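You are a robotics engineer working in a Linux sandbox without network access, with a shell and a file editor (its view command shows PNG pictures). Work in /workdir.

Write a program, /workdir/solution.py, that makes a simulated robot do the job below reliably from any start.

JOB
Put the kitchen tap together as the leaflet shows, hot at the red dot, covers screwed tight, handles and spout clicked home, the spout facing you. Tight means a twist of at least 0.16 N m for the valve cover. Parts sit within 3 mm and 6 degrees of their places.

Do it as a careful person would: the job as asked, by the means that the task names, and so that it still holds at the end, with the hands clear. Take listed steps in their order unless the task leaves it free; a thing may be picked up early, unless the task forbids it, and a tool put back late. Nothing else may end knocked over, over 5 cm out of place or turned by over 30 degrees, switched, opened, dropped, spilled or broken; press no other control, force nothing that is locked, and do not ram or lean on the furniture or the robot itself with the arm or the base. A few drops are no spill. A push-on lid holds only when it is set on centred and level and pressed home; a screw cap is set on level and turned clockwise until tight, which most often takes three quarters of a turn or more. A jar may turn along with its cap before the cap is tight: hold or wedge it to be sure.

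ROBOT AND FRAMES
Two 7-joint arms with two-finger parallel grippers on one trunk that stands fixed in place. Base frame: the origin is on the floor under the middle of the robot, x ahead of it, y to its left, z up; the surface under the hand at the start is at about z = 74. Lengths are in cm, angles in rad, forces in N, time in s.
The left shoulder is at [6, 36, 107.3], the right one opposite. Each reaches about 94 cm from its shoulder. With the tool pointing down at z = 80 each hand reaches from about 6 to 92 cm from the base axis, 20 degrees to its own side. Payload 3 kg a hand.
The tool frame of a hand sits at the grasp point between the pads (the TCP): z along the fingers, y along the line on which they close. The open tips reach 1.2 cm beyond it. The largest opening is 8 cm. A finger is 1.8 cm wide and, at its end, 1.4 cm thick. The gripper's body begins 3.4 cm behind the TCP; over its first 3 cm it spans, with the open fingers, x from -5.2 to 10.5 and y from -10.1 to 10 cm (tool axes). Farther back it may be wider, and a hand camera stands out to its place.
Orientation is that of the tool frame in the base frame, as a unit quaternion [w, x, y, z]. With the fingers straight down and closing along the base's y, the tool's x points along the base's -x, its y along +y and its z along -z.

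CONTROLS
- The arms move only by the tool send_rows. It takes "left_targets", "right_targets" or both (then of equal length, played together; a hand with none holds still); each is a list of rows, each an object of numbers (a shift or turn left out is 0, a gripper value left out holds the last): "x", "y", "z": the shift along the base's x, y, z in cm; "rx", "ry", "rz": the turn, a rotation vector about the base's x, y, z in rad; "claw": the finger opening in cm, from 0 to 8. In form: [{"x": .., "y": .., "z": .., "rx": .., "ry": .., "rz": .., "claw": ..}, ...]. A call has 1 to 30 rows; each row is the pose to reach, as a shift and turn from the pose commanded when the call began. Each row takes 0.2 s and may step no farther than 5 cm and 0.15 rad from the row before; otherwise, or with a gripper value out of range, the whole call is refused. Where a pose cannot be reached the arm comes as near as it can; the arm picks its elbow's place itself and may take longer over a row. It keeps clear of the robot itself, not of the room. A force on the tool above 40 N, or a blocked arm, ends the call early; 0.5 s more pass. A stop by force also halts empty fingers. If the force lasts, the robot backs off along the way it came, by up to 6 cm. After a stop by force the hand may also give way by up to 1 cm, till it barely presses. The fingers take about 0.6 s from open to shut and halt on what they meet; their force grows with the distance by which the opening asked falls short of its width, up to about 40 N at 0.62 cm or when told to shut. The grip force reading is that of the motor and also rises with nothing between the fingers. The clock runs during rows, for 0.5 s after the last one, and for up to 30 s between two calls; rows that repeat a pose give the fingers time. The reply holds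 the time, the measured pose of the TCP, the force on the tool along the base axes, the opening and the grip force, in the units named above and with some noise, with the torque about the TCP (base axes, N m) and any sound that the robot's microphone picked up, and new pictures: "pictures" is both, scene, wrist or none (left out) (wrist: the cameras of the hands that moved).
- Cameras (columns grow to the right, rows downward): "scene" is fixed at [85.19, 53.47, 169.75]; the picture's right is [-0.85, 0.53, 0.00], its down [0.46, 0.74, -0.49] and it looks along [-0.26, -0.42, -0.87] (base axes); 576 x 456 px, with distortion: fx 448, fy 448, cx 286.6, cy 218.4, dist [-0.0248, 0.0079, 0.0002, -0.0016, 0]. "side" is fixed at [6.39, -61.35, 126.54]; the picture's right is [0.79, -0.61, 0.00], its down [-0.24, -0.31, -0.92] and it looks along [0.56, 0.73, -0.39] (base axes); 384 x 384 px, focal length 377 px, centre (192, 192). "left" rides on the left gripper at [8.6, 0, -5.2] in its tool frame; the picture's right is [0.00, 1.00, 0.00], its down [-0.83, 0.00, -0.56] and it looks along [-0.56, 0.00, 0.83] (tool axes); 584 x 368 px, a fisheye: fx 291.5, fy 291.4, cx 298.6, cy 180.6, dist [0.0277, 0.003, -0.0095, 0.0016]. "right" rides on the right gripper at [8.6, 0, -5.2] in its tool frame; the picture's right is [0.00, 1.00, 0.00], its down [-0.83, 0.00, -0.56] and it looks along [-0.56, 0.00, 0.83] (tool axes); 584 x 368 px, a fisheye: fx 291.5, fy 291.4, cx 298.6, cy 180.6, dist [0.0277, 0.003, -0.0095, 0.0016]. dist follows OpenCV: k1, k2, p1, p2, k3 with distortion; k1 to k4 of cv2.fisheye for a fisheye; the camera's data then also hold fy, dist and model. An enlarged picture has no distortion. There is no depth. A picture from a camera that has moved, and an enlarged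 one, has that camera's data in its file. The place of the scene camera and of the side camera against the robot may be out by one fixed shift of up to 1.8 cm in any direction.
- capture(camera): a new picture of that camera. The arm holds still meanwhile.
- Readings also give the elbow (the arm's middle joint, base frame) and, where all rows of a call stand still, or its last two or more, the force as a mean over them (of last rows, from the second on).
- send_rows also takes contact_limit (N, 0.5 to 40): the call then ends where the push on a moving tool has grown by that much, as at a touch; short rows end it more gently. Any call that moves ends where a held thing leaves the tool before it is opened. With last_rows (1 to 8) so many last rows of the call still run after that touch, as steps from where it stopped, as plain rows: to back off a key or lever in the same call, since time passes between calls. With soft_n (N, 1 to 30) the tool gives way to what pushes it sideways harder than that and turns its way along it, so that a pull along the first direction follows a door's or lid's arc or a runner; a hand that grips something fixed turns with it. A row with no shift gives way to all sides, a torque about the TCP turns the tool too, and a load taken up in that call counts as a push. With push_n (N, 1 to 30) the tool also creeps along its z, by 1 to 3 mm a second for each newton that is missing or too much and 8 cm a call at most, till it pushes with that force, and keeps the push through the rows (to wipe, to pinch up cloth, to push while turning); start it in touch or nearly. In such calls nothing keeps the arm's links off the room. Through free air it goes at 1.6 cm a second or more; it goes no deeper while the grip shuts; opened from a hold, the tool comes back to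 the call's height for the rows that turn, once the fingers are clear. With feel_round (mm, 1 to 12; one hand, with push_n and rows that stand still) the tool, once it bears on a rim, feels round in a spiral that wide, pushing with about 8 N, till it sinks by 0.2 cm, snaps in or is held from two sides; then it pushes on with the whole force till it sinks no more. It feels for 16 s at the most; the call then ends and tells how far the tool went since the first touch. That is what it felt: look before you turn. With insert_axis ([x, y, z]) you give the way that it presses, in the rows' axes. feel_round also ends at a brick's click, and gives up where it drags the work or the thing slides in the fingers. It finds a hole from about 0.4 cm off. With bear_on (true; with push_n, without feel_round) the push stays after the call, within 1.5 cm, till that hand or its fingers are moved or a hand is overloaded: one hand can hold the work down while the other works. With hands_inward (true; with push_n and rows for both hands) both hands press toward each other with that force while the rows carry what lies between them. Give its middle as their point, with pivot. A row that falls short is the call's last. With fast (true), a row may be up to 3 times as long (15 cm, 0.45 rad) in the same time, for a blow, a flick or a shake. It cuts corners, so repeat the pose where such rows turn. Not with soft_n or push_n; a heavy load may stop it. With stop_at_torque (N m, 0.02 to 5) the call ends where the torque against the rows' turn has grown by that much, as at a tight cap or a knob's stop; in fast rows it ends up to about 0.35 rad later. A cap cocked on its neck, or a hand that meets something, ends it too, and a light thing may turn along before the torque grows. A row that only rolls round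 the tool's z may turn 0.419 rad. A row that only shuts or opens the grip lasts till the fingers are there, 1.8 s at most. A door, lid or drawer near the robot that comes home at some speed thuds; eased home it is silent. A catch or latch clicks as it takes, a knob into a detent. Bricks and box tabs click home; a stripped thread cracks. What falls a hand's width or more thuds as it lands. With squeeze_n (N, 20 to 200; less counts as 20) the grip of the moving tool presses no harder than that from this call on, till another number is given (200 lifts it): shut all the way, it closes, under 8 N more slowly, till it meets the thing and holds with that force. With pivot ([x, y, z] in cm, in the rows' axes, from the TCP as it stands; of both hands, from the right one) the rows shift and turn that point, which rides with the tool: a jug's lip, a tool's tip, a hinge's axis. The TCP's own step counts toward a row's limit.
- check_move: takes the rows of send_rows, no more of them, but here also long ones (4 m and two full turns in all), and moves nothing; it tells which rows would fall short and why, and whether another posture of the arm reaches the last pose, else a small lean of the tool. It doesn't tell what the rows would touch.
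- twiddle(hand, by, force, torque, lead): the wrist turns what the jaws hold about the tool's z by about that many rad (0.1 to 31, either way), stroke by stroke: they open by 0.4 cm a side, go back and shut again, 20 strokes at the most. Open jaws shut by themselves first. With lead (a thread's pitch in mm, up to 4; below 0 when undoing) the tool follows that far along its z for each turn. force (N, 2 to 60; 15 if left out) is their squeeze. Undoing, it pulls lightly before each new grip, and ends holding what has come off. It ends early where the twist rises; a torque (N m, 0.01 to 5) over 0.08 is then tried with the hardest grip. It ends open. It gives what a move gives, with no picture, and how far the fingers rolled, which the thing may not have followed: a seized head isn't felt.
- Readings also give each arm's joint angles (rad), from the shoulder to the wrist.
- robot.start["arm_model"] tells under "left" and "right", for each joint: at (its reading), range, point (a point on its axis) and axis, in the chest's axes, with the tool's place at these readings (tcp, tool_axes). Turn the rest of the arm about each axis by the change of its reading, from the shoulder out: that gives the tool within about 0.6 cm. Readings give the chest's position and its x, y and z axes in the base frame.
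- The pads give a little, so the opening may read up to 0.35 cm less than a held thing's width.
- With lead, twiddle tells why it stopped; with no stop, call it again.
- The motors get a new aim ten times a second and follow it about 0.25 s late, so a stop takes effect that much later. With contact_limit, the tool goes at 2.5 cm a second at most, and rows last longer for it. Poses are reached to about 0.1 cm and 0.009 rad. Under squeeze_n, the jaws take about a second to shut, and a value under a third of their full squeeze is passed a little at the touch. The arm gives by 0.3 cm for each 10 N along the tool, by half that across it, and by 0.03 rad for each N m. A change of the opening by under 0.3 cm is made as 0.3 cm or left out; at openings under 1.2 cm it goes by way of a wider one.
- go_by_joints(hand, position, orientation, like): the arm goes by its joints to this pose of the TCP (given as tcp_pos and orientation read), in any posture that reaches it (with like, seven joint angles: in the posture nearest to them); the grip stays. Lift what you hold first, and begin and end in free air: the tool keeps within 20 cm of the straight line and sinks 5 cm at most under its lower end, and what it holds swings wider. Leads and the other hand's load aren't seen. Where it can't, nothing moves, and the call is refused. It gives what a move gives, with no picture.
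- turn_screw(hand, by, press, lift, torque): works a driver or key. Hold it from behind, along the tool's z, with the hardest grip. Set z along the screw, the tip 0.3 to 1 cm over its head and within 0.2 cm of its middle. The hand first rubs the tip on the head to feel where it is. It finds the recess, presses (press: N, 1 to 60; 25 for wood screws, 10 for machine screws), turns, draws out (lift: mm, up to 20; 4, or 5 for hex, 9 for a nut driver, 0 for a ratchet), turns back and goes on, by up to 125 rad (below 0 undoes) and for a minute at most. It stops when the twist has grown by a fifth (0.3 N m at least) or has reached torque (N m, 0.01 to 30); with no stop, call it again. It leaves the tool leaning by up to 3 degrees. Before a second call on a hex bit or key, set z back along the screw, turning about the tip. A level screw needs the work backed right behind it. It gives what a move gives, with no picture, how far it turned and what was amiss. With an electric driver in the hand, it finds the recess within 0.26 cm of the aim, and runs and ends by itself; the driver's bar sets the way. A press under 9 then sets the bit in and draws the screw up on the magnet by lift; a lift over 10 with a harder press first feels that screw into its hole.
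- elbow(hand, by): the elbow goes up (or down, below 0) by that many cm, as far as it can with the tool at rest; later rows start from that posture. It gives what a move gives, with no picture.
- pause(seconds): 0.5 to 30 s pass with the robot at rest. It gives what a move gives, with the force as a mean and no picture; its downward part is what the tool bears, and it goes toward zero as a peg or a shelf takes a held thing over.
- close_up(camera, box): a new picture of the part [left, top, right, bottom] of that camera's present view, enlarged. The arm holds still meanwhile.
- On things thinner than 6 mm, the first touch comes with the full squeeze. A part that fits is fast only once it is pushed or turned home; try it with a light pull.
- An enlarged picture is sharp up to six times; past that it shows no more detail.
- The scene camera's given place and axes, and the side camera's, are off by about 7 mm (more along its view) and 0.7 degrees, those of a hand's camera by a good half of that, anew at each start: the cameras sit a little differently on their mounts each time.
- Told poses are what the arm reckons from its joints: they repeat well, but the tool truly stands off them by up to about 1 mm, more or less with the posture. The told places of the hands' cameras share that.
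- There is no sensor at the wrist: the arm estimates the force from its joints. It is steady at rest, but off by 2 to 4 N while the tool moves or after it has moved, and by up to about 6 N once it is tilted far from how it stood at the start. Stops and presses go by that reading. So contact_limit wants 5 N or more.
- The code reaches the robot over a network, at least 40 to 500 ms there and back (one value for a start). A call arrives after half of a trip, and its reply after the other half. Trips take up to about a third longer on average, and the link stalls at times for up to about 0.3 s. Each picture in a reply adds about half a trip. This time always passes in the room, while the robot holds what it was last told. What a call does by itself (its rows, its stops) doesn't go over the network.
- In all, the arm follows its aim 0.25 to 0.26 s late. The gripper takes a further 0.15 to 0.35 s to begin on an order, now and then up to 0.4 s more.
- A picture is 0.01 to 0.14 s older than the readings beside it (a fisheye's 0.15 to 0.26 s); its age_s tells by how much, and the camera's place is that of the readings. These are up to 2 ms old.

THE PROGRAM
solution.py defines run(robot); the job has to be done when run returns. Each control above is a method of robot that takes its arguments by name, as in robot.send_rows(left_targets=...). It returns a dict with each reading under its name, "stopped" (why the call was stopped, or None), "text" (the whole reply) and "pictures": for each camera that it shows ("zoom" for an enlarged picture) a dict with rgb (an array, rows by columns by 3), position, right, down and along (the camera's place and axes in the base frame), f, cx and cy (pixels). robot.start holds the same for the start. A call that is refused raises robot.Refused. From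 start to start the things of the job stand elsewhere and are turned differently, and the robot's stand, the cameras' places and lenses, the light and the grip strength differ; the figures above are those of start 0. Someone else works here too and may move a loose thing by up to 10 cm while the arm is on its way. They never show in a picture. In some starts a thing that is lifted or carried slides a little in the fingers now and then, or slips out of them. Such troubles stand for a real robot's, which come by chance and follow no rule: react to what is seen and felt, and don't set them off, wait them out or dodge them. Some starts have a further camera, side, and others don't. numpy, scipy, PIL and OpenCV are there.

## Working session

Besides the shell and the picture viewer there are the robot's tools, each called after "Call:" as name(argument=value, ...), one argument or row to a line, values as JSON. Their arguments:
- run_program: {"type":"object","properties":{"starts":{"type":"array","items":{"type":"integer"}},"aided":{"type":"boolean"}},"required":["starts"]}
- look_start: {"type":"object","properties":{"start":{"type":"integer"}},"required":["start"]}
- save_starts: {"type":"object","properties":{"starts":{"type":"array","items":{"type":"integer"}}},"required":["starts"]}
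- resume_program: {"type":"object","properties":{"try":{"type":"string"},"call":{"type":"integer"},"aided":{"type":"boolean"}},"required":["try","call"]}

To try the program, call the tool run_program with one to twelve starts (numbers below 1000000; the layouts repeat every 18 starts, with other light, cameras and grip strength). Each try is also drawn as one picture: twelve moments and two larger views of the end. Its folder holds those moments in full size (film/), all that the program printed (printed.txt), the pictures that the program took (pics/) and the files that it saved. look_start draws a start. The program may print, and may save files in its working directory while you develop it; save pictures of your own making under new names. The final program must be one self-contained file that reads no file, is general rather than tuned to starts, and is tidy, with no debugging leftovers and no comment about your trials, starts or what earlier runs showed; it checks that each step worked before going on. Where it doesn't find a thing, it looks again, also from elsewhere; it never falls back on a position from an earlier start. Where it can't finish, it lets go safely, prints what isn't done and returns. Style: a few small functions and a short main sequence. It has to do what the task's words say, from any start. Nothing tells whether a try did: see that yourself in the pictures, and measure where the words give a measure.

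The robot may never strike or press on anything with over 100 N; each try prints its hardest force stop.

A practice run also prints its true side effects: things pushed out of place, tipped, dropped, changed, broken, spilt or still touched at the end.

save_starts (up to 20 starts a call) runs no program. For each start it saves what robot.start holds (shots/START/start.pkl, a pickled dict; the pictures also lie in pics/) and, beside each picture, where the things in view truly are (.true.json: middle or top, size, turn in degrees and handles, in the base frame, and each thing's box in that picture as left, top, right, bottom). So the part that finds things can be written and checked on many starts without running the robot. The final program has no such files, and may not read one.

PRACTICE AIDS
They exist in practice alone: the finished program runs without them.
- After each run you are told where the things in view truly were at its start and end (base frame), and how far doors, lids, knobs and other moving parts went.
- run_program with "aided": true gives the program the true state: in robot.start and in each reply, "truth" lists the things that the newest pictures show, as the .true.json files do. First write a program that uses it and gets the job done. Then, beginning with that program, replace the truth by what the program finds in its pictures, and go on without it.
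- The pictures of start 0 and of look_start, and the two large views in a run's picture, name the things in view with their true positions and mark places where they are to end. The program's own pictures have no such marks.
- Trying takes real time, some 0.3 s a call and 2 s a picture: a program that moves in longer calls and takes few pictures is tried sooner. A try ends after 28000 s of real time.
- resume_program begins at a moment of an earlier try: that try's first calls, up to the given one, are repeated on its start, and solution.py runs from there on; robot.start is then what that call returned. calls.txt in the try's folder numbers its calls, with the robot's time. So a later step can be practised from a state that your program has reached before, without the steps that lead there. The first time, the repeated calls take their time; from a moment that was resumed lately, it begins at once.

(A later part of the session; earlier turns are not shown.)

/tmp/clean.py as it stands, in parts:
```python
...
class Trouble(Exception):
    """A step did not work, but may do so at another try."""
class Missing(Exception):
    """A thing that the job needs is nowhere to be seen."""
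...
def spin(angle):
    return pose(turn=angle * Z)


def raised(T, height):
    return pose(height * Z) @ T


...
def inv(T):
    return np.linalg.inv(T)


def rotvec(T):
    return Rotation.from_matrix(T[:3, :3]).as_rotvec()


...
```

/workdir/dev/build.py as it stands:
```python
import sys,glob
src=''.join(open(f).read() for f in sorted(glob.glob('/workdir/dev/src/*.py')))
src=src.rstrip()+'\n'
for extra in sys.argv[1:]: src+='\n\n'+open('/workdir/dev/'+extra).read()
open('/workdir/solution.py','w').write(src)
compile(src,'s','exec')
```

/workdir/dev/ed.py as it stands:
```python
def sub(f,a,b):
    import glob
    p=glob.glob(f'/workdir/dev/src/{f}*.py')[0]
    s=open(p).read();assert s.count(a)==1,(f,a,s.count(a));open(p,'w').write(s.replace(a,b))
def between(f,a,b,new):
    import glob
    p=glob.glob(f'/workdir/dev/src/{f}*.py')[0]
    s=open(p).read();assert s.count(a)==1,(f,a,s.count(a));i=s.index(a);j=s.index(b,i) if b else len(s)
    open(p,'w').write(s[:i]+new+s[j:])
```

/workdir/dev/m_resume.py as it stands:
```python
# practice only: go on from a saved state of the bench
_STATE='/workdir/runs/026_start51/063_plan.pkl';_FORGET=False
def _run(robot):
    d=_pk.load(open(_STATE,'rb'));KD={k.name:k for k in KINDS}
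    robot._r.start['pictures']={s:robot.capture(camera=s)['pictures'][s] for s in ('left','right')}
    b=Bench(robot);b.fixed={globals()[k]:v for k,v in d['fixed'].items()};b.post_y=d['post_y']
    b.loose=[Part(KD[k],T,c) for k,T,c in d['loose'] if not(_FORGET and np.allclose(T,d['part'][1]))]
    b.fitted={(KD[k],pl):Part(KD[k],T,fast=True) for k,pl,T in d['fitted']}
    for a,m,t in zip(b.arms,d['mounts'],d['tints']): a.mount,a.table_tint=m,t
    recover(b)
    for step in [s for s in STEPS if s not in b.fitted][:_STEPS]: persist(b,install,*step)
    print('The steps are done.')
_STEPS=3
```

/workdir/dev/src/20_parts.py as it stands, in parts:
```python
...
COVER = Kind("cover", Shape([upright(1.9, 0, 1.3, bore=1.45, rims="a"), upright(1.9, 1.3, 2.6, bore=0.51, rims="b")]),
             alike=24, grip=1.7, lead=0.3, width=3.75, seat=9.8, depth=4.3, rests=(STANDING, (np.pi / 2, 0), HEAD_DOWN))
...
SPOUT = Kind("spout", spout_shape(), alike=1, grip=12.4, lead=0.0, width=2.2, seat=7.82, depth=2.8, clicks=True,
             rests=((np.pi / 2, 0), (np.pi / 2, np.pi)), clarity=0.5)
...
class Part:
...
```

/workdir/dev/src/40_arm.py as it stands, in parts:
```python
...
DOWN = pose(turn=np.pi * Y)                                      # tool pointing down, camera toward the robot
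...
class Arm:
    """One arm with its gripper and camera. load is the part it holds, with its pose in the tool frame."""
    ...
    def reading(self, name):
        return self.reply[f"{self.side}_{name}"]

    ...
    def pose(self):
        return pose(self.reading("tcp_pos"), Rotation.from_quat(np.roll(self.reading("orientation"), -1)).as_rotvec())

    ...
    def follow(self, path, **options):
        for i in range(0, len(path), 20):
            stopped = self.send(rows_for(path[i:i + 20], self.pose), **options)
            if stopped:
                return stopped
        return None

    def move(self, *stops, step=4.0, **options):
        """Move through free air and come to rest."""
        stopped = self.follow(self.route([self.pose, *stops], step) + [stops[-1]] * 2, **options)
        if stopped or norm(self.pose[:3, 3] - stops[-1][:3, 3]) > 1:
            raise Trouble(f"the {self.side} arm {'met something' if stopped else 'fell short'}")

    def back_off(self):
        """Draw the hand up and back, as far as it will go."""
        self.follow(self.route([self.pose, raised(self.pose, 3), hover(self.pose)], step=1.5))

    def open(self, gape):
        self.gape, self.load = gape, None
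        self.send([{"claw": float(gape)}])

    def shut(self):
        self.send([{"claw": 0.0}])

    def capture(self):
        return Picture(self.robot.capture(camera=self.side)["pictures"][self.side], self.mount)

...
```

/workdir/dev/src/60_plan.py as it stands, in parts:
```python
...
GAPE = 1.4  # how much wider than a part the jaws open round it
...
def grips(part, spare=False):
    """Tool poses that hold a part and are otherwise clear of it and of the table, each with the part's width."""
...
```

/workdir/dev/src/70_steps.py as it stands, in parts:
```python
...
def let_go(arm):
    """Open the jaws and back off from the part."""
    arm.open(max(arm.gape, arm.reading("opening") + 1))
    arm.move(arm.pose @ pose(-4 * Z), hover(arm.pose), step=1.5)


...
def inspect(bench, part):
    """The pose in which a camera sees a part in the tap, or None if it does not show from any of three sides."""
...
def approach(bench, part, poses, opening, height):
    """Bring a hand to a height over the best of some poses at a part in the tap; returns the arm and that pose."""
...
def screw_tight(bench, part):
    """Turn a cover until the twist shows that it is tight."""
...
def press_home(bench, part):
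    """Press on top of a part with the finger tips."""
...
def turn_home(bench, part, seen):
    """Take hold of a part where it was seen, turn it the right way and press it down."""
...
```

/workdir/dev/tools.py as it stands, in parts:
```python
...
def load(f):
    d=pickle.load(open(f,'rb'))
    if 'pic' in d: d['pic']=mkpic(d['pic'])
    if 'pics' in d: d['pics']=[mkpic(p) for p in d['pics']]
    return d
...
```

```bash
cd /workdir/dev; grep -v "   fit" ../runs/027_start51/log.txt | cut -c1-190
```

```text
PLAN #3 handle cold [ 50.8 -21.7  74.    0. ] ('right', 2.7, array([ 50.8, -21.7,  76.4,   0. ,  -0. ,   0.9]), array([64.4,  1.6, 89.4,  0. , -0. ,  0.8]), 0) cpu 0.6
   load True 2.71 [0.04 0.03 0.02] [0.   0.   0.01] true-fit None
  shift [ 0.04 -0.08  0.  ]
  push 8 left 0.09 off [0.03 0.07] F [0.1, -0.7, 2.1] True
  # 19 send_ro 572.5 heard: snap
  push 30 left -0.04 off [0.05 0.02] F [0.5, -0.4, 2.6] True
  seen handle True (0.05, 11)
  touch turn_home right [64.4  1.6 89.4  0.  -0.   0.   1. ]
  push 35 left -0.02 off [ 0.12 -0.05] F [0.6, 1.0, 3.7] True
  seen handle True (0.04, 0)
PLAN #36 bush  [78.5 37.6 74.   0. ] ('left', 3.3, array([78.5, 37.6, 77.1, -0. , -0. , -0.7]), array([64.4,  9.1, 84.9, -0. , -0. , -0.8]), 0) cpu 1.9
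   recognise 18 0.03 handle  [ 81.04  49.44  74.82  48.13 114.44] cpu 2.3
   load True 3.28 [ 0.03 -0.04 -0.05] [-0.   -0.    0.01] true-fit None
  shift [-0.04  0.06  0.  ]
  push 8 left 1.68 off [ 0.04 -0.02] F [-0.8, -2.3, 1.1] True
  # 53 send_ro 657.8 the left tool went since the first touch: [-0.12, 0.02, -0.54]
  seen bush False (1.11, 0)
  touch press_home left [64.4  9.1 85.9 -0.  -0.   0.  -0.9]
  push 7 left 1.13 off [0.02 0.02] F [-0.4, -1.3, 0.7] True
  push 30 left -0.07 off [ 0.05 -0.06] F [-1.2, -0.6, 4.6] True
  seen bush True (0.02, 0)
PLAN #68 spout  [ 67.  -13.   75.2  90. ] ('right', 2.2, array([ 68.7, -25.3,  75.6,   0.7,   0.1,  -1.4]), array([64.4,  8.7, 94.2,  0.9, -0. ,  1.6]), 0) cpu 0.2
  LOAD True 2.18 [-0.29  0.05  0.13] [-0.01  0.02 -0.  ] true-fit None
  shift [ 0.02 -0.03  0.  ]
  push 8 left 0.18 off [-0.02 -0.  ] F [0.5, -3.1, 0.1] True
  # 89 send_ro 740.2 heard: snap
  push 30 left 0.02 off [-0.15  0.1 ] F [-3.9, -3.7, 0.0] True
  seen spout True (-0.01, 12)
  touch turn_home right [64.4  9.1 94.2  0.9  0.2 -0.  -1.4]
  # 100 send_ro 769.3 STOP the torque grew by the amount asked; the commanded pose is n
  # 101 send_ro 774.4 STOP the force on the tool passed its limit at 46 N (the readings
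  push 35 left -0.5 off [0.   0.03] F [-2.7, -5.4, 3.2] True
  seen spout True (-0.06, 12)
  touch turn_home right [64.5  9.1 94.2  0.9  0.2 -0.  -1.4]
  # 112 send_ro 802.3 STOP the torque grew by the amount asked; the commanded pose is n
  push 35 left -0.72 off [0.01 0.02] F [-0.7, -5.2, -0.5] False
  seen spout True (-0.01, 12)
  touch turn_home right [64.4  9.1 94.2  0.9  0.2 -0.  -1.4]
  # 125 send_ro 835.3 STOP the torque grew by the amount asked; the commanded pose is n
  # 126 send_ro 840.9 STOP the force on the tool passed its limit at 47 N (the readings
  push 35 left -0.81 off [0.   0.07] F [-3.1, -5.2, 1.3] True
  seen spout True (0.13, 12)
  touch turn_home right [64.5  9.  94.4  0.9  0.2 -0.  -1.4]
  # 137 send_ro 868.7 STOP the torque grew by the amount asked; the commanded pose is n
  # 138 send_ro 873.7 STOP the force on the tool passed its limit at 45 N (the readings
  push 35 left -0.31 off [0.01 0.02] F [-1.7, -6.9, 4.8] True
```

```bash
cd /workdir/dev; cat > m_turn.py <<'E'
def _run(robot):
    robot._r.start['pictures']={s:robot.capture(camera=s)['pictures'][s] for s in ('left','right')}
    arm=Arm(robot,'right');start=arm.pose;c=pose(start[:3,3])
    print(arm.reading('opening'),arm.reading('torque'),arm.reading('ft_force'))
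    for k in range(1,9):
        arm.follow([c@spin(-.025*k)@inv(c)@start]*2,stop_at_torque=1.5)
        print(k,round(np.degrees(rotvec(arm.pose@inv(start))[2]),1),arm.reading('torque'),arm.reading('ft_force'),arm.reply['stopped'])
    arm.open(3.6)
E
python3 build.py dbg.py m_turn.py; grep -n "^\(29[4-9]\|30[01]\) " ../runs/027_start51/calls.txt; head -3 ../runs/027_start51/calls.txt; tail -2 ../runs/027_start51/calls.txt
```

```text
294:294 755.2 s send_rows
295:295 759.9 s send_rows
296:296 764.4 s send_rows
297:297 765.7 s send_rows
298:298 769.3 s send_rows
299:299 774.4 s send_rows
300:300 776.1 s send_rows
301:301 778.4 s send_rows
1 3.6 s send_rows
2 5.3 s send_rows
3 5.5 s capture
337 875.0 s send_rows
338 877.3 s send_rows
```

Call:
resume_program(
  try="027_start51",
  call=297,
)

```text
start 51: the program ran to its end; ended at 777 s after 11 calls; force stops 0; side effects: none; picture: runs/028_start51/film.png
truly, at the start (base frame, cm): hot tap valve middle [57.0, 17.1, 77.0], turned -63.0 degrees; cold tap valve middle [77.2, 17.6, 77.0], turned -52.0 degrees; spout bush middle [78.5, 37.4, 75.4], turned 133.0 degrees; valve cover middle [64.7, 49.1, 75.3], turned 175.0 degrees; hot tap handle middle [39.5, 0.8, 75.6], turned 61.0 degrees; valve cover middle [54.3, 34.7, 75.3], turned -174.0 degrees; cold tap handle middle [50.9, -22.0, 75.6], turned -84.0 degrees; tap spout middle [74.3, -22.8, 75.2], turned -119.0 degrees
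truly, at the end (base frame, cm): spout bush middle [64.6, 9.0, 83.3], turned 122.0 degrees; valve cover middle [64.5, 16.5, 85.1], turned 151.0 degrees; hot tap handle middle [64.5, 16.5, 88.6], turned 91.0 degrees; valve cover middle [64.5, 1.5, 85.1], turned 163.0 degrees; cold tap handle middle [64.5, 1.5, 88.6], turned -90.0 degrees; tap spout middle [58.6, 7.8, 91.9], turned -78.0 degrees; tap leaflet middle [95.2, 10.3, 87.3], turned -90.0 degrees
```

```bash
cd /workdir/dev; cat ../runs/028_start51/log.txt | cut -c1-190
```

```text
2.2 [0.45, -0.36, -0.07] [-0.1, -4.3, 1.5]
1 -1.1 [0.58, -0.47, 0.16] [-0.6, -5.0, 0.9] None
2 -2.9 [0.41, -0.72, -0.14] [-0.7, -5.1, 1.2] None
3 -4.3 [0.55, -0.55, 0.2] [-0.4, -7.2, 1.4] None
4 -5.6 [0.44, -0.59, 0.13] [-3.4, -9.5, 1.7] None
5 -7.2 [0.49, -0.57, 0.12] [-3.1, -10.8, 1.1] None
6 -9.0 [0.48, -0.39, 0.17] [-1.8, -13.6, 0.2] None
7 -9.8 [0.49, -0.59, 0.21] [-3.3, -17.1, -0.1] None
8 -10.1 [0.59, -0.74, 1.06] [-0.1, -17.5, 0.1] None
cpu 1
```

```bash
cd /workdir/dev; cat > m_turn.py <<'E'
def _run(robot):
    robot._r.start['pictures']={s:robot.capture(camera=s)['pictures'][s] for s in ('left','right')}
    arm=Arm(robot,'right');arm.gape=3.6;let_go(arm)
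    S=pose((64.5,9.05,81.82),np.radians(12)*Z);c=pose(S[:3,3])
    T=S@pose((-6,0,19.2))@DOWN
    arm.move(raised(arm.pose,12),raised(T,10));arm.move(T,step=.5,contact_limit=9);arm.shut();start=arm.pose
    print(arm.reading('opening'),arm.reading('torque'),arm.reading('ft_force'))
    for k in range(1,9):
        stop=arm.follow([c@spin(-.026*k)@inv(c)@start]*2,contact_limit=8)
        print(k,round(np.degrees(rotvec(arm.pose@inv(start))[2]),1),arm.reading('torque'),arm.reading('ft_force'),arm.reply['stopped'])
        if stop: break
    arm.open(3.6);arm.back_off();robot.capture(camera='scene')
E
python3 build.py dbg.py m_turn.py
```

```text
(no output)
```

Call:
resume_program(
  try="027_start51",
  call=297,
)

```text
start 51: the program ran to its end; ended at 790 s after 15 calls; force stops 0; side effects: none; picture: runs/029_start51/film.png
truly, at the start (base frame, cm): hot tap valve middle [57.0, 17.1, 77.0], turned -63.0 degrees; cold tap valve middle [77.2, 17.6, 77.0], turned -52.0 degrees; spout bush middle [78.5, 37.4, 75.4], turned 133.0 degrees; valve cover middle [64.7, 49.1, 75.3], turned 175.0 degrees; hot tap handle middle [39.5, 0.8, 75.6], turned 61.0 degrees; valve cover middle [54.3, 34.7, 75.3], turned -174.0 degrees; cold tap handle middle [50.9, -22.0, 75.6], turned -84.0 degrees; tap spout middle [74.3, -22.8, 75.2], turned -119.0 degrees
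truly, at the end (base frame, cm): spout bush middle [64.6, 9.0, 83.3], turned 122.0 degrees; valve cover middle [64.5, 16.5, 85.1], turned 151.0 degrees; hot tap handle middle [64.5, 16.5, 88.6], turned 91.0 degrees; valve cover middle [64.5, 1.5, 85.1], turned 163.0 degrees; cold tap handle middle [64.5, 1.5, 88.6], turned -90.0 degrees; tap spout middle [58.6, 7.8, 91.9], turned -78.0 degrees
```

```bash
cd /workdir/dev; cat ../runs/029_start51/log.txt | cut -c1-190
```

```text
2.16 [0.29, -0.01, -0.03] [0.2, -2.8, 0.6]
1 -0.9 [0.31, 0.03, 0.37] [-2.0, -8.0, 1.5] None
2 -2.7 [0.24, 0.02, 0.55] [-1.7, -13.9, 1.9] None
3 -4.5 [0.07, 0.0, 0.61] [-2.2, -20.5, 3.7] None
4 -4.5 [0.11, 0.09, 0.26] [-2.1, -5.1, 2.2] stopped in row 2 (right hand): the force on the tool changed by as much as was asked; the commanded pose now lies on the row's line, as far along 
cpu 1
```

```bash
cd /workdir/dev; cp -r src src_bak_029; python3 - <<'E'
from ed import *
between('70','def turn_home(bench, part, seen):','# ---------------------------------------------------------------- the job','''def reseat(bench, kind, place, seen):
    """Draw a part that sits wrongly straight out of the tap, and put it in again."""
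    poses = [T for T, _ in grips(Part(kind, seen))]
    arm, T = approach(bench, bench.fitted[kind, place], poses, kind.width + GAPE, 0)
    arm.shut()
    arm.move(raised(arm.pose, kind.depth + 1.5), step=0.15)
    if arm.reading("opening") < kind.width - 0.55:
        raise Trouble(f"the {kind.name} does not come out")
    arm.load = Part(kind, inv(T) @ seen)
    insert(bench, arm, bench.fitted.pop((kind, place)).pose, place)


def make_fast(bench, kind, place):
    """Screw or press a part home, until it is seen to be there."""
    for _ in range(4):
        part = bench.fitted[kind, place]
        seen = inspect(bench, part)
        if seen is None:
            del bench.fitted[kind, place]
            raise Trouble(f"the {kind.name} is not in its place")
        home = part.fast and abs(seen[2, 3] - part.pose[2, 3]) < 0.25
        askew = kind.clicks and abs(rotvec(seen @ inv(part.pose))[2]) > 0.08
        if home and not askew:
            part.pose[:3, :3] = seen[:3, :3]
            return
        if askew or kind is SPOUT:
            reseat(bench, kind, place, seen)
        elif kind is COVER:
            screw_tight(bench, part)
        else:
            press_home(bench, part)
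    raise Missing(f"the {kind.name} does not go home")


''')
E
cat > m_skew.py <<'E'
# practice only: put clicking parts in askew, to try the correction
_insert=insert;_ONCE=set()
def insert(bench,arm,goal,place):
    kind=arm.load.kind;skew=_SKEW*(kind.clicks and kind not in _ONCE);_ONCE.add(kind)
    _insert(bench,arm,goal@spin(skew),place);bench.fitted[kind,place].pose=goal
_SKEW=0.2
E
sed -i "s/^    for step in \[s for s in STEPS if s not in b.fitted\]\[:_STEPS\]: persist(b,install,\*step)/    try:\n        for step in [s for s in STEPS if s not in b.fitted][:_STEPS]: persist(b,install,*step)\n    except Missing as m: print('Stopped',m)/" m_resume.py
python3 build.py dbg.py m_resume.py m_skew.py
```

```text
(no output)
```

Call:
resume_program(
  try="026_start51",
  call=198,
)

```text
start 51: the program ran to its end; ended at 958 s after 190 calls; force stops 0; side effects: none; picture: runs/030_start51/film.png
truly, at the start (base frame, cm): hot tap valve middle [57.0, 17.1, 77.0], turned -63.0 degrees; cold tap valve middle [77.2, 17.6, 77.0], turned -52.0 degrees; spout bush middle [78.5, 37.4, 75.4], turned 133.0 degrees; valve cover middle [64.7, 49.1, 75.3], turned 175.0 degrees; hot tap handle middle [39.5, 0.8, 75.6], turned 61.0 degrees; valve cover middle [54.3, 34.7, 75.3], turned -174.0 degrees; cold tap handle middle [50.9, -22.0, 75.6], turned -84.0 degrees; tap spout middle [74.3, -22.8, 75.2], turned -119.0 degrees
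truly, at the end (base frame, cm): spout bush middle [64.6, 9.0, 83.3], turned 123.0 degrees; valve cover middle [64.5, 16.5, 85.1], turned 151.0 degrees; hot tap handle middle [64.5, 16.5, 88.6], turned 91.0 degrees; valve cover middle [64.5, 1.5, 85.1], turned 163.0 degrees; cold tap handle middle [64.5, 1.6, 88.6], turned -89.0 degrees; tap spout middle [58.5, 9.1, 91.9], turned -90.0 degrees
Trying again: the handle slipped out of the fingers.
Trying again: the spout has slid too far in the jaws.
The steps are done.
```

```bash
cd /workdir/dev; grep -v "   fit" ../runs/030_start51/log.txt | cut -c1-190
```

```text
PLAN #3 handle cold [ 50.8 -21.7  74.    0. ] ('right', 2.7, array([ 50.8, -21.7,  76.4,   0. ,  -0. ,   0.9]), array([64.4,  1.6, 89.4,  0. , -0. ,  0.8]), 0) cpu 0.8
  # 12 send_ro 554.4 STOP the held thing left the tool; the commanded pose is now the 
Trying again: the handle slipped out of the fingers.
   recognise 4 0.8 handle  [ 44.54 -30.38  77.2  180.    63.46] cpu 3.3
  # 18 check_m None right hand would fall short: row 5, 6 (row 5: joint 2, 7 at its end (1 is at the shoulder); short by 7.7 cm and 0.035 rad; another posture o
  # 19 check_m None right hand would fall short: row 5, 6 (row 5: joint 2, 7 at its end (1 is at the shoulder); short by 7.7 cm and 0.035 rad; another posture o
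PLAN #20 handle  [ 44.5 -30.4  77.2 180. ] ('right', 2.2, array([ 44.8, -30.3,  76.7,  -0.3,   0.8,   0.3]), array([41.7, -1.1, 77.2,  0.6, -0.2,  1.3]), 95) cpu 1.7
  LOAD True 2.2 [0.84 0.03 0.09] [-0.   -0.    0.01] true-fit None
  push 6 left -0.23 off [0.02 0.07] F [-0.6, -3.0, -1.3] False
   recognise 10 0.92 handle cold [  41.44   -1.91   74.94   61.02 -168.28] cpu 2.2
PLAN #39 handle cold [41.4 -1.9 74.9 61. ] ('right', 2.7, array([41.9,  0.1, 76.2, -0.5,  0.1,  1.3]), array([64.4,  1.6, 89.4,  0.4, -0.4,  0.8]), 0) cpu 0.2
  LOAD True 2.99 [ 0.01  0.05 -0.11] [ 0.01 -0.06  0.01] true-fit None
  shift [ 0.04 -0.13  0.  ]
  push 8 left 0.08 off [-0. -0.] F [0.2, -1.2, 1.2] True
  # 55 send_ro 636.4 heard: snap
  push 30 left -0.03 off [-0.03 -0.04] F [1.3, -1.0, 0.7] True
  seen handle True (0.1, 12)
  touch reseat right [64.4  1.6 89.5  0.  -0.   0.   1. ]
  # 65 send_ro 658.2 heard: pop
  LOAD True 2.68 [0.03 0.02 0.14] [0.   0.   0.02] true-fit None
  shift [ 0.02 -0.    0.  ]
  push 8 left 0.08 off [ 0.01 -0.01] F [-1.1, -0.2, 1.6] True
  # 73 send_ro 677.0 heard: snap
  push 30 left -0.1 off [0.12 0.06] F [-0.1, 0.4, 1.3] True
  seen handle True (0.06, 1)
PLAN #79 bush  [78.5 37.6 74.   0. ] ('left', 3.3, array([78.5, 37.6, 77.1, -0. , -0. , -0.7]), array([64.4,  9.1, 84.9, -0. , -0. , -0.8]), 0) cpu 2.5
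   recognise 31 0.04 handle  [ 81.07  49.07  74.82  48.13 139.31] cpu 2.2
   load True 3.3 [ 0.02 -0.03 -0.04] [0.   0.   0.01] true-fit None
  shift [-0.04  0.07  0.  ]
  push 8 left 1.72 off [ 0.03 -0.04] F [-1.9, -2.0, 1.1] True
  # 96 send_ro 739.2 the left tool went since the first touch: [0.11, -0.06, -0.62]
  seen bush False (1.26, -2)
  touch press_home left [64.4  9.1 85.9 -0.  -0.   0.  -0.9]
  push 7 left 1.13 off [ 0.06 -0.03] F [-1.4, -1.9, 1.7] True
  push 30 left -0.05 off [0.04 0.13] F [-0.9, -0.7, 3.9] True
  seen bush True (0.03, -1)
PLAN #111 spout  [ 67.  -13.   75.2  90. ] ('right', 2.2, array([ 68.7, -25.3,  75.6,   0.7,   0.1,  -1.4]), array([64.4,  8.7, 94.2,  0.9, -0. ,  1.6]), 0) cpu 0.2
  LOAD True 2.18 [0.02 0.11 0.43] [-0.    0.02 -0.  ] true-fit None
  shift [ 0.01 -0.04  0.  ]
  push 8 left 0.18 off [-0.03 -0.  ] F [0.1, -4.5, 2.2] True
  # 132 send_ro 821.3 heard: snap
  push 30 left 0.01 off [-0.14  0.09] F [-3.9, -4.7, 1.7] True
  seen spout True (0.03, 12)
  touch reseat right [64.4  9.1 94.3  0.9  0.2 -0.  -1.4]
  # 143 send_ro 851.7 heard: pop
  LOAD True 2.2 [ 0.17 -0.15  0.12] [-0.   -0.02 -0.  ] true-fit None
Trying again: the spout has slid too far in the jaws.
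  push 6 left -0.24 off [ 0.   -0.02] F [-0.2, 0.0, -1.2] False
   recognise 74 0.74 spout  [ 38.   -12.53  75.25  90.   167.44] cpu 1.3
PLAN #163 spout  [ 38.  -12.5  75.2  90. ] ('right', 2.2, array([ 35.3, -24.6,  75.6,   0.7,  -0.2,  -1.8]), array([64.4,  8.7, 94.2,  0.9, -0. ,  1.6]), 0) cpu 0.1
  LOAD True 2.18 [-0.16  0.02  0.11] [-0.01  0.02 -0.01] true-fit None
  shift [0.03 0.02 0.  ]
  push 8 left 0.2 off [0.01 0.01] F [0.5, -3.3, 2.4] True
  # 185 send_ro 947.0 heard: snap
  push 30 left 0.06 off [-0.11  0.09] F [-2.6, -2.9, 2.1] True
  seen spout True (0.02, 0)
The steps are done.
cpu 41
```

```bash
cd /workdir/dev; python3 build.py dbg.py; python3 - <<'E'
import pickle,glob,numpy as np
A=[]
for f in sorted(glob.glob('/workdir/shots/*/start.pkl')):
    d=pickle.load(open(f,'rb'))
    A.append(np.r_[d['chest position'],np.ravel(d['chest axes'])[[1,2,5]],d['left_tcp_pos'],d['right_tcp_pos']])
A=np.array(A);print(len(A));print(A.min(0).round(2));print(A.max(0).round(2));print([k for k in d])
E
```

```text
18
[-3.0000e-02 -1.0000e-02  1.0729e+02  0.0000e+00  0.0000e+00  0.0000e+00
  4.6890e+01  5.8200e+00  1.0295e+02  4.2880e+01 -4.3110e+01  1.0527e+02]
[ 2.0000e-02  1.0000e-02  1.0732e+02  0.0000e+00  0.0000e+00  0.0000e+00
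  6.6780e+01  3.2540e+01  1.1322e+02  6.4740e+01 -9.6100e+00  1.1314e+02]
['stopped', 'text', 'time_s', 'left_tcp_pos', 'left_orientation', 'left_ft_force', 'left_torque', 'left_opening', 'left_grasp_force', 'left_joint angles', 'left_elbow', 'right_tcp_pos', 'right_orientation', 'right_ft_force', 'right_torque', 'right_opening', 'right_grasp_force', 'right_joint angles', 'right_elbow', 'chest position', 'chest axes', 'pictures', 'arm_model']
```

Call:
run_program(
  starts=[53,54,55,56,57,58,59,60,61,62,63,64],
)

```text
start 53: the program ran to its end; ended at 740 s after 297 calls; force stops 0; side effects: none; picture: runs/031_start53/film.png
truly, at the start (base frame, cm): hot tap valve middle [47.1, 10.4, 77.0], turned -33.0 degrees; cold tap valve middle [59.9, -5.7, 77.0], turned 82.0 degrees; spout bush middle [79.1, 29.2, 75.4], turned 159.0 degrees; valve cover middle [71.5, 28.0, 75.3], turned -123.0 degrees; hot tap handle middle [61.8, -21.2, 75.6], turned 22.0 degrees; valve cover middle [72.5, 35.1, 75.3], turned 1.0 degrees; cold tap handle middle [56.1, -33.2, 75.6], turned -163.0 degrees; tap spout middle [77.7, -31.5, 75.2], turned -129.0 degrees
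truly, at the end (base frame, cm): hot tap valve middle [69.5, 6.6, 85.5], turned -30.0 degrees; cold tap valve middle [69.5, -8.5, 85.5], turned 149.0 degrees; spout bush middle [69.5, -0.9, 83.2], turned 151.0 degrees; valve cover middle [69.5, -8.5, 85.1], turned -123.0 degrees; hot tap handle middle [69.5, 6.6, 88.6], turned 90.0 degrees; valve cover middle [69.5, 6.5, 85.1], turned -31.0 degrees; cold tap handle middle [69.5, -8.5, 88.6], turned 180.0 degrees; tap spout middle [63.5, -1.0, 91.9], turned -90.0 degrees
Trying again: the handle is not where it was.
The tap is together.

start 54: the program ran to its end; ended at 709 s after 293 calls; force stops 0; side effects: none; picture: runs/031_start54/film.png
truly, at the start (base frame, cm): hot tap valve middle [79.9, 9.4, 77.0], turned 50.0 degrees; cold tap valve middle [52.1, 29.0, 77.0], turned -117.0 degrees; spout bush middle [57.3, 22.6, 75.4], turned -11.0 degrees; valve cover middle [71.6, 47.5, 75.3], turned -61.0 degrees; hot tap handle middle [45.9, 3.0, 75.6], turned 135.0 degrees; valve cover middle [54.7, 43.4, 75.3], turned -149.0 degrees; cold tap handle middle [50.8, -12.5, 75.6], turned -40.0 degrees; tap spout middle [69.8, -16.6, 75.2], turned -122.0 degrees
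truly, at the end (base frame, cm): cold tap valve middle [64.5, 6.5, 85.5], turned -150.0 degrees; spout bush middle [64.5, 14.0, 83.3], turned -45.0 degrees; valve cover middle [64.5, 21.5, 85.1], turned -94.0 degrees; hot tap handle middle [64.5, 21.5, 88.6], turned 180.0 degrees; valve cover middle [64.5, 6.5, 85.1], turned 170.0 degrees; cold tap handle middle [64.5, 6.5, 88.6], turned 1.0 degrees; tap spout middle [58.5, 14.0, 91.9], turned -90.0 degrees
The tap is together.

start 55: the program ran to its end; ended at 606 s after 264 calls; force stops 0; side effects: none; picture: runs/031_start55/film.png
truly, at the start (base frame, cm): hot tap valve middle [73.8, 22.3, 77.0], turned -110.0 degrees; cold tap valve middle [51.4, 28.0, 77.0], turned -1.0 degrees; spout bush middle [81.5, 7.4, 75.4], turned 56.0 degrees; valve cover middle [84.8, 21.4, 75.3], turned -34.0 degrees; hot tap handle middle [54.6, -28.9, 75.6], turned 47.0 degrees; valve cover middle [69.1, 27.9, 75.3], turned -12.0 degrees; cold tap handle middle [53.0, -41.9, 75.6], turned 65.0 degrees; tap spout middle [75.2, -31.8, 75.2], turned -126.0 degrees
truly, at the end (base frame, cm): hot tap valve middle [69.4, 1.5, 85.5], turned -149.0 degrees; cold tap valve middle [69.5, -13.5, 85.5], turned 30.0 degrees; spout bush middle [81.5, 7.4, 75.4], turned 56.0 degrees; valve cover middle [69.5, 1.5, 85.1], turned -98.0 degrees; hot tap handle middle [54.6, -28.9, 75.6], turned 47.0 degrees; valve cover middle [69.0, 15.2, 76.7], turned -18.0 degrees; cold tap handle middle [53.0, -41.9, 75.6], turned 65.0 degrees; tap spout middle [75.2, -31.8, 75.2], turned -126.0 degrees
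Trying again: the cover slipped out of the fingers.
Stopped: the cover is nowhere to be seen. Not done: cold cover, hot handle, cold handle, middle bush, middle spout

start 56: the program ran to its end; ended at 787 s after 318 calls; force stops 0; side effects: none; picture: runs/031_start56/film.png
truly, at the start (base frame, cm): hot tap valve middle [64.7, 27.8, 77.0], turned 25.0 degrees; cold tap valve middle [78.5, 32.6, 77.0], turned 9.0 degrees; spout bush middle [53.2, -3.2, 75.4], turned -38.0 degrees; valve cover middle [70.9, 29.8, 75.3], turned -96.0 degrees; hot tap handle middle [51.0, -13.8, 75.6], turned 95.0 degrees; valve cover middle [57.6, 38.2, 75.3], turned 79.0 degrees; cold tap handle middle [46.8, -24.9, 75.6], turned 66.0 degrees; tap spout middle [72.8, -31.3, 75.2], turned -125.0 degrees; tap leaflet middle [89.3, 5.1, 87.3], turned -94.0 degrees
truly, at the end (base frame, cm): hot tap valve middle [64.5, 6.5, 85.5], turned -29.0 degrees; cold tap valve middle [64.5, -8.5, 85.5], turned -30.0 degrees; spout bush middle [64.6, -1.0, 83.2], turned -43.0 degrees; valve cover middle [64.5, -8.5, 85.1], turned -119.0 degrees; hot tap handle middle [64.5, 6.5, 88.6], turned 91.0 degrees; valve cover middle [64.5, 6.5, 85.1], turned 45.0 degrees; cold tap handle middle [64.5, -8.5, 88.6], turned 90.0 degrees; tap spout middle [58.5, -1.1, 91.9], turned -89.0 degrees
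Trying again: the cover slipped out of the fingers.
The tap is together.

start 57: the program ran to its end; ended at 728 s after 297 calls; force stops 0; side effects: none; picture: runs/031_start57/film.png
truly, at the start (base frame, cm): hot tap valve middle [54.2, 22.9, 77.0], turned -173.0 degrees; cold tap valve middle [85.6, 39.6, 77.0], turned -60.0 degrees; spout bush middle [76.8, 1.2, 75.4], turned 126.0 degrees; valve cover middle [66.8, 37.0, 75.3], turned 18.0 degrees; hot tap handle middle [58.1, -15.2, 75.6], turned 84.0 degrees; valve cover middle [52.7, 32.0, 75.3], turned -119.0 degrees; cold tap handle middle [41.5, -7.8, 75.6], turned -30.0 degrees; tap spout middle [77.1, -25.2, 75.2], turned -118.0 degrees
truly, at the end (base frame, cm): hot tap valve middle [64.5, 11.5, 85.5], turned 150.0 degrees; cold tap valve middle [64.5, -3.4, 85.5], turned -90.0 degrees; spout bush middle [64.5, 4.0, 83.2], turned 120.0 degrees; valve cover middle [64.5, 11.5, 85.1], turned -3.0 degrees; hot tap handle middle [64.5, 11.5, 88.6], turned 90.0 degrees; valve cover middle [64.5, -3.5, 85.1], turned -151.0 degrees; cold tap handle middle [64.5, -3.4, 88.6], turned -90.0 degrees; tap spout middle [58.5, 3.9, 91.9], turned -89.0 degrees
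The tap is together.

start 58: the program ran to its end; ended at 617 s after 289 calls; force stops 0; side effects: pressed on shelter with the arm or base; picture: runs/031_start58/film.png
truly, at the start (base frame, cm): hot tap valve middle [86.1, -15.3, 77.0], turned 139.0 degrees; cold tap valve middle [84.6, -4.3, 77.0], turned 180.0 degrees; spout bush middle [55.5, -6.2, 75.4], turned -160.0 degrees; valve cover middle [81.1, 25.4, 75.3], turned 35.0 degrees; hot tap handle middle [56.1, -19.7, 75.6], turned -100.0 degrees; valve cover middle [71.6, 23.6, 75.3], turned 119.0 degrees; cold tap handle middle [51.0, -38.0, 75.6], turned 77.0 degrees; tap spout middle [84.3, -33.0, 75.2], turned -126.0 degrees
truly, at the end (base frame, cm): hot tap valve middle [74.5, 1.5, 85.5], turned 150.0 degrees; cold tap valve middle [74.5, -13.5, 85.5], turned 90.0 degrees; spout bush middle [55.5, -6.2, 75.4], turned -160.0 degrees; valve cover middle [74.5, 1.5, 85.1], turned 14.0 degrees; hot tap handle middle [56.1, -19.7, 75.6], turned -100.0 degrees; valve cover middle [42.1, 6.1, 75.3], turned 100.0 degrees; cold tap handle middle [51.0, -38.0, 75.6], turned 77.0 degrees; tap spout middle [84.3, -33.0, 75.2], turned -126.0 degrees
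Trying again: the left arm fell short.
Trying again: the left arm met something.
Trying again: the left arm met something.
Trying again: the left arm met something.
Trying again: the left arm met something.
Trying again: the left arm met something.
Trying again: the left arm met something.
Trying again: the left arm met something.
Stopped: a step failed again and again. Not done: cold cover, hot handle, cold handle, middle bush, middle spout
Trying again: the left arm met something.
Trying again: the left arm met something.
Trying again: the left arm met something.
Trying again: the left arm met something.
Trying again: the left arm met something.
Trying again: the left arm met something.
Trying again: the left arm met something.
Trying again: the left arm met something.
The hands could not be taken clear.

start 59: the program ran to its end; ended at 723 s after 285 calls; force stops 0; side effects: none; picture: runs/031_start59/film.png
truly, at the start (base frame, cm): hot tap valve middle [64.0, 13.6, 77.0], turned -170.0 degrees; cold tap valve middle [64.3, 2.6, 77.0], turned 85.0 degrees; spout bush middle [57.7, -10.9, 75.4], turned -105.0 degrees; valve cover middle [91.4, 26.7, 75.3], turned -160.0 degrees; hot tap handle middle [59.5, -19.7, 75.6], turned -93.0 degrees; valve cover middle [68.4, 35.2, 75.3], turned 111.0 degrees; cold tap handle middle [63.1, -29.9, 75.6], turned 43.0 degrees; tap spout middle [79.9, -31.5, 75.2], turned -129.0 degrees
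truly, at the end (base frame, cm): hot tap valve middle [74.5, 6.5, 85.5], turned 150.0 degrees; cold tap valve middle [74.5, -8.5, 85.5], turned 149.0 degrees; spout bush middle [74.5, -1.0, 83.3], turned -127.0 degrees; valve cover middle [74.5, -8.5, 85.1], turned 157.0 degrees; hot tap handle middle [74.5, 6.5, 88.6], turned -89.0 degrees; valve cover middle [74.5, 6.5, 85.1], turned 96.0 degrees; cold tap handle middle [74.5, -8.5, 88.6], turned 0.0 degrees; tap spout middle [68.5, -1.0, 91.9], turned -90.0 degrees
The tap is together.

start 60: the program ran to its end; ended at 721 s after 280 calls; force stops 0; side effects: none; picture: runs/031_start60/film.png
truly, at the start (base frame, cm): hot tap valve middle [80.2, 18.1, 77.0], turned 54.0 degrees; cold tap valve middle [49.8, 30.3, 77.0], turned 89.0 degrees; spout bush middle [64.5, 27.2, 75.4], turned 70.0 degrees; valve cover middle [78.4, 32.1, 75.3], turned -23.0 degrees; hot tap handle middle [59.8, -15.9, 75.6], turned 75.0 degrees; valve cover middle [63.1, 39.5, 75.3], turned -31.0 degrees; cold tap handle middle [71.1, -23.2, 75.6], turned -177.0 degrees; tap spout middle [83.4, -23.6, 75.2], turned -129.0 degrees
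truly, at the end (base frame, cm): cold tap valve middle [74.5, -3.5, 85.5], turned 99.0 degrees; spout bush middle [74.6, 4.0, 83.3], turned 77.0 degrees; valve cover middle [74.5, -3.5, 85.1], turned 21.0 degrees; hot tap handle middle [74.5, 11.6, 88.6], turned 91.0 degrees; valve cover middle [74.5, 11.5, 85.1], turned -50.0 degrees; cold tap handle middle [74.5, -3.5, 88.6], turned -178.0 degrees; tap spout middle [68.5, 4.0, 91.9], turned -90.0 degrees
The tap is together.

start 61: the program ran to its end; ended at 786 s after 277 calls; force stops 0; side effects: none; picture: runs/031_start61/film.png
truly, at the start (base frame, cm): hot tap valve middle [59.7, 15.2, 77.0], turned -42.0 degrees; cold tap valve middle [80.7, 10.1, 77.0], turned 34.0 degrees; spout bush middle [71.4, 49.3, 75.4], turned -3.0 degrees; valve cover middle [92.6, 31.3, 75.3], turned 84.0 degrees; hot tap handle middle [46.9, 0.2, 75.6], turned 57.0 degrees; valve cover middle [81.9, 38.1, 75.3], turned -119.0 degrees; cold tap handle middle [55.5, -19.7, 75.6], turned -18.0 degrees; tap spout middle [76.5, -23.1, 75.2], turned -130.0 degrees
truly, at the end (base frame, cm): hot tap valve middle [69.5, 16.5, 85.5], turned -148.0 degrees; spout bush middle [69.6, 9.0, 83.3], turned -10.0 degrees; valve cover middle [69.5, 1.5, 85.1], turned 161.0 degrees; hot tap handle middle [69.5, 16.5, 88.6], turned 91.0 degrees; valve cover middle [69.5, 16.5, 85.1], turned -135.0 degrees; cold tap handle middle [69.5, 1.6, 88.6], turned 0.0 degrees; tap spout middle [63.5, 9.0, 91.9], turned -90.0 degrees
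The tap is together.

start 62: the program ran to its end; ended at 695 s after 276 calls; force stops 0; side effects: none; picture: runs/031_start62/film.png
truly, at the start (base frame, cm): hot tap valve middle [46.2, 27.8, 77.0], turned -15.0 degrees; cold tap valve middle [54.3, -3.3, 77.0], turned 62.0 degrees; spout bush middle [42.9, -7.9, 75.4], turned -141.0 degrees; valve cover middle [78.8, 18.7, 75.3], turned -74.0 degrees; hot tap handle middle [52.8, -19.6, 75.6], turned 133.0 degrees; valve cover middle [68.0, 42.3, 75.3], turned -90.0 degrees; cold tap handle middle [56.2, -31.3, 75.6], turned 94.0 degrees; tap spout middle [73.5, -27.5, 75.2], turned -133.0 degrees
truly, at the end (base frame, cm): hot tap valve middle [64.5, 6.6, 85.5], turned -30.0 degrees; cold tap valve middle [64.5, -8.4, 85.5], turned -36.0 degrees; spout bush middle [64.5, -1.0, 83.3], turned -177.0 degrees; valve cover middle [64.5, -8.5, 85.1], turned -124.0 degrees; hot tap handle middle [64.5, 6.6, 88.6], turned -180.0 degrees; valve cover middle [64.5, 6.5, 85.1], turned -130.0 degrees; cold tap handle middle [64.5, -8.4, 88.6], turned 85.0 degrees; tap spout middle [58.5, -1.1, 91.9], turned -89.0 degrees
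The tap is together.

start 63: the program ran to its end; ended at 790 s after 285 calls; force stops 0; side effects: none; picture: runs/031_start63/film.png
truly, at the start (base frame, cm): hot tap valve middle [63.5, -9.5, 77.0], turned 67.0 degrees; cold tap valve middle [64.1, 8.9, 77.0], turned -17.0 degrees; spout bush middle [68.4, 21.7, 75.4], turned -141.0 degrees; valve cover middle [83.8, 22.8, 75.3], turned -159.0 degrees; hot tap handle middle [47.0, -8.3, 75.6], turned -137.0 degrees; valve cover middle [78.6, 32.0, 75.3], turned -179.0 degrees; cold tap handle middle [55.3, -27.3, 75.6], turned -136.0 degrees; tap spout middle [82.4, -38.1, 75.2], turned -154.0 degrees
truly, at the end (base frame, cm): hot tap valve middle [74.5, 1.5, 85.5], turned 30.0 degrees; cold tap valve middle [74.5, -13.5, 85.5], turned -30.0 degrees; spout bush middle [74.6, -5.9, 83.3], turned -127.0 degrees; valve cover middle [74.5, -13.5, 85.1], turned -167.0 degrees; hot tap handle middle [74.5, 1.5, 88.6], turned -91.0 degrees; valve cover middle [74.5, 1.5, 85.1], turned 149.0 degrees; cold tap handle middle [74.5, -13.5, 88.6], turned 180.0 degrees; tap spout middle [68.5, -6.0, 91.9], turned -90.0 degrees
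The tap is together.

start 64: the program ran to its end; ended at 751 s after 277 calls; force stops 1, the hardest at 40 N; side effects: none; picture: runs/031_start64/film.png
truly, at the start (base frame, cm): hot tap valve middle [63.7, 47.8, 77.0], turned 149.0 degrees; cold tap valve middle [47.3, 23.3, 77.0], turned -106.0 degrees; spout bush middle [83.9, 32.4, 75.4], turned 14.0 degrees; valve cover middle [67.5, 39.7, 75.3], turned 172.0 degrees; hot tap handle middle [49.0, -22.7, 75.6], turned -156.0 degrees; valve cover middle [47.6, 36.4, 75.3], turned -94.0 degrees; cold tap handle middle [57.8, -21.8, 75.6], turned 88.0 degrees; tap spout middle [70.7, -16.7, 75.2], turned -121.0 degrees
truly, at the end (base frame, cm): hot tap valve middle [64.5, 16.6, 85.5], turned 90.0 degrees; cold tap valve middle [64.5, 1.5, 85.5], turned -150.0 degrees; spout bush middle [64.5, 9.0, 83.2], turned 0.0 degrees; valve cover middle [64.5, 16.5, 85.1], turned 161.0 degrees; hot tap handle middle [64.5, 16.6, 88.6], turned -89.0 degrees; valve cover middle [64.5, 1.5, 85.1], turned -119.0 degrees; cold tap handle middle [64.5, 1.5, 88.6], turned 91.0 degrees; tap spout middle [58.5, 9.0, 91.9], turned -90.0 degrees
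The tap is together.
```

```bash
cd /workdir/dev; grep -n "" ../runs/031_start58/log.txt | sed -n '/fell short/,$p' | head -12 | cut -c1-260; grep -B14 -m1 "fell short" ../runs/031_start58/log.txt | cut -c1-260; echo; grep -A14 "^PLAN.*handle cold" ../runs/031_start62/log.txt | cut -c1-170; grep -B3 "passed its limit" ../runs/031_start64/log.txt | cut -c1-170
```

```text
89:Trying again: the left arm fell short.
90:   fit 63 check_load cover 1.07 [ 41.37   7.71  82.71   0.37 -15.06]
91:   fit 64 check_load cover 1.07 [ 41.37   7.7   82.71   0.42 -14.75]
92:   load True 3.78 [ 0.01 -0.12  0.01] [ 0.   -0.    0.01] true-fit None
93:  push 6 left 0.01 off [0.04 0.01] F [1.0, 0.1, -1.5] True
94:   recognise 65 0.43 cover  [42.11  5.96 74.    0.    9.13] cpu 1.6
95:   recognise 66 0.41 cover  [42.09  5.96 74.    0.   -2.28] cpu 1.7
96:   recognise 67 0.99 cover  [42.09  5.98 74.    0.    9.16] cpu 1.6
97:  # 233 send_ro 522.2 STOP the arm was blocked (forearm on something outside); the comm
98:Trying again: the left arm met something.
99:  # 238 send_ro 532.6 STOP the arm was blocked; the commanded pose is now the measured 
100:Trying again: the left arm met something.
   fit 52 <genexpr> cover 0.75 [ 74.41   1.41  83.8    0.   -30.2 ]
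   fit 53 <genexpr> cover 0.31 [ 74.45   1.4   86.34   0.   -30.03]
   fit 54 <genexpr> cover 0.76 [ 74.41   1.41  83.8    0.   -30.08]
   fit 55 <genexpr> cover 0.31 [ 74.44   1.4   86.35   0.   -30.05]
  seen cover True (0.0, 0)
SURVEY 1
   recognise 56 0.96 cover  [71.56 23.45 74.    0.    4.58] cpu 2.0
  loose [('bush', '', 55.4, -6.3), ('handle', 'hot', 56.0, -19.7), ('handle', 'cold', 50.8, -38.1), ('spout', '', 83.9, -32.9)]
SURVEY 2
   recognise 58 0.95 cover  [71.49 23.34 74.    0.    4.74] cpu 1.6
  loose [('bush', '', 55.4, -6.3), ('handle', 'hot', 56.0, -19.7), ('handle', 'cold', 50.8, -38.1), ('spout', '', 83.9, -32.9), ('cover', '', 71.5, 23.4)]
PLAN #208 cover  [71.5 23.3 74.   0. ] ('left', 3.8, array([71.4, 23.4, 76. , -0.2, -0.1, -1. ]), array([ 74.4, -13.5,  85.8,  -0.2,  -0.2,  -0.8]), 0) cpu 1.1
   fit 61 check_place cover 0.95 [71.52 23.47 74.    0.    9.41]
   fit 62 check_place cover 0.92 [71.5  23.52 74.    0.   -3.9 ]
Trying again: the left arm fell short.

PLAN #198 handle cold [ 56.2 -31.2  74.    0. ] ('right', 2.7, array([ 56.2, -31.3,  76.4,   0. ,  -0. ,   0.9]), array([64.5, -8.4, 89.4,  0. , -0. ,  0.8]), 0) cpu 0.3
   fit 78 check_place handle 0.66 [ 56.22 -31.29  74.     0.     4.59]
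   fit 79 check_place handle 0.6 [ 56.21 -31.27  74.     0.     4.5 ]
   fit 80 check_load handle 0.56 [64.59 -8.42 95.95  0.25  0.06]
   fit 81 check_load handle 0.6 [64.6  -8.42 95.96  0.64 -0.05]
   load True 2.71 [0.01 0.   0.02] [ 0. -0.  0.] true-fit None
   fit 82 socket_shift STEM 0.94 [64.54 -8.45 82.47  0.    0.12]
  shift [ 0.01 -0.01  0.  ]
  push 8 left 0.12 off [ 0.03 -0.06] F [-1.0, 0.8, -0.1] True
  # 214 send_ro 563.6 heard: snap
  push 30 left -0.01 off [0.01 0.09] F [-0.3, 0.6, 0.0] True
   fit 83 <genexpr> handle 0.62 [64.52 -8.49 87.01  0.    0.42]
   fit 84 <genexpr> handle 0.58 [64.51 -8.48 87.03  0.    1.81]
   fit 85 <genexpr> handle 0.61 [64.51 -8.5  87.08  0.    1.01]
   fit 86 <genexpr> handle 0.59 [64.51 -8.49 87.03  0.    2.  ]
  seen bush False (0.96, 0)
  touch press_home left [64.5  9.  85.9 -0.  -0.   0.  -0.9]
  push 7 left 0.97 off [-0.07 -0.04] F [0.1, -0.1, 1.7] True
  # 245 send_ro 675.8 STOP the force on the tool passed its limit at 40 N (the readings
```

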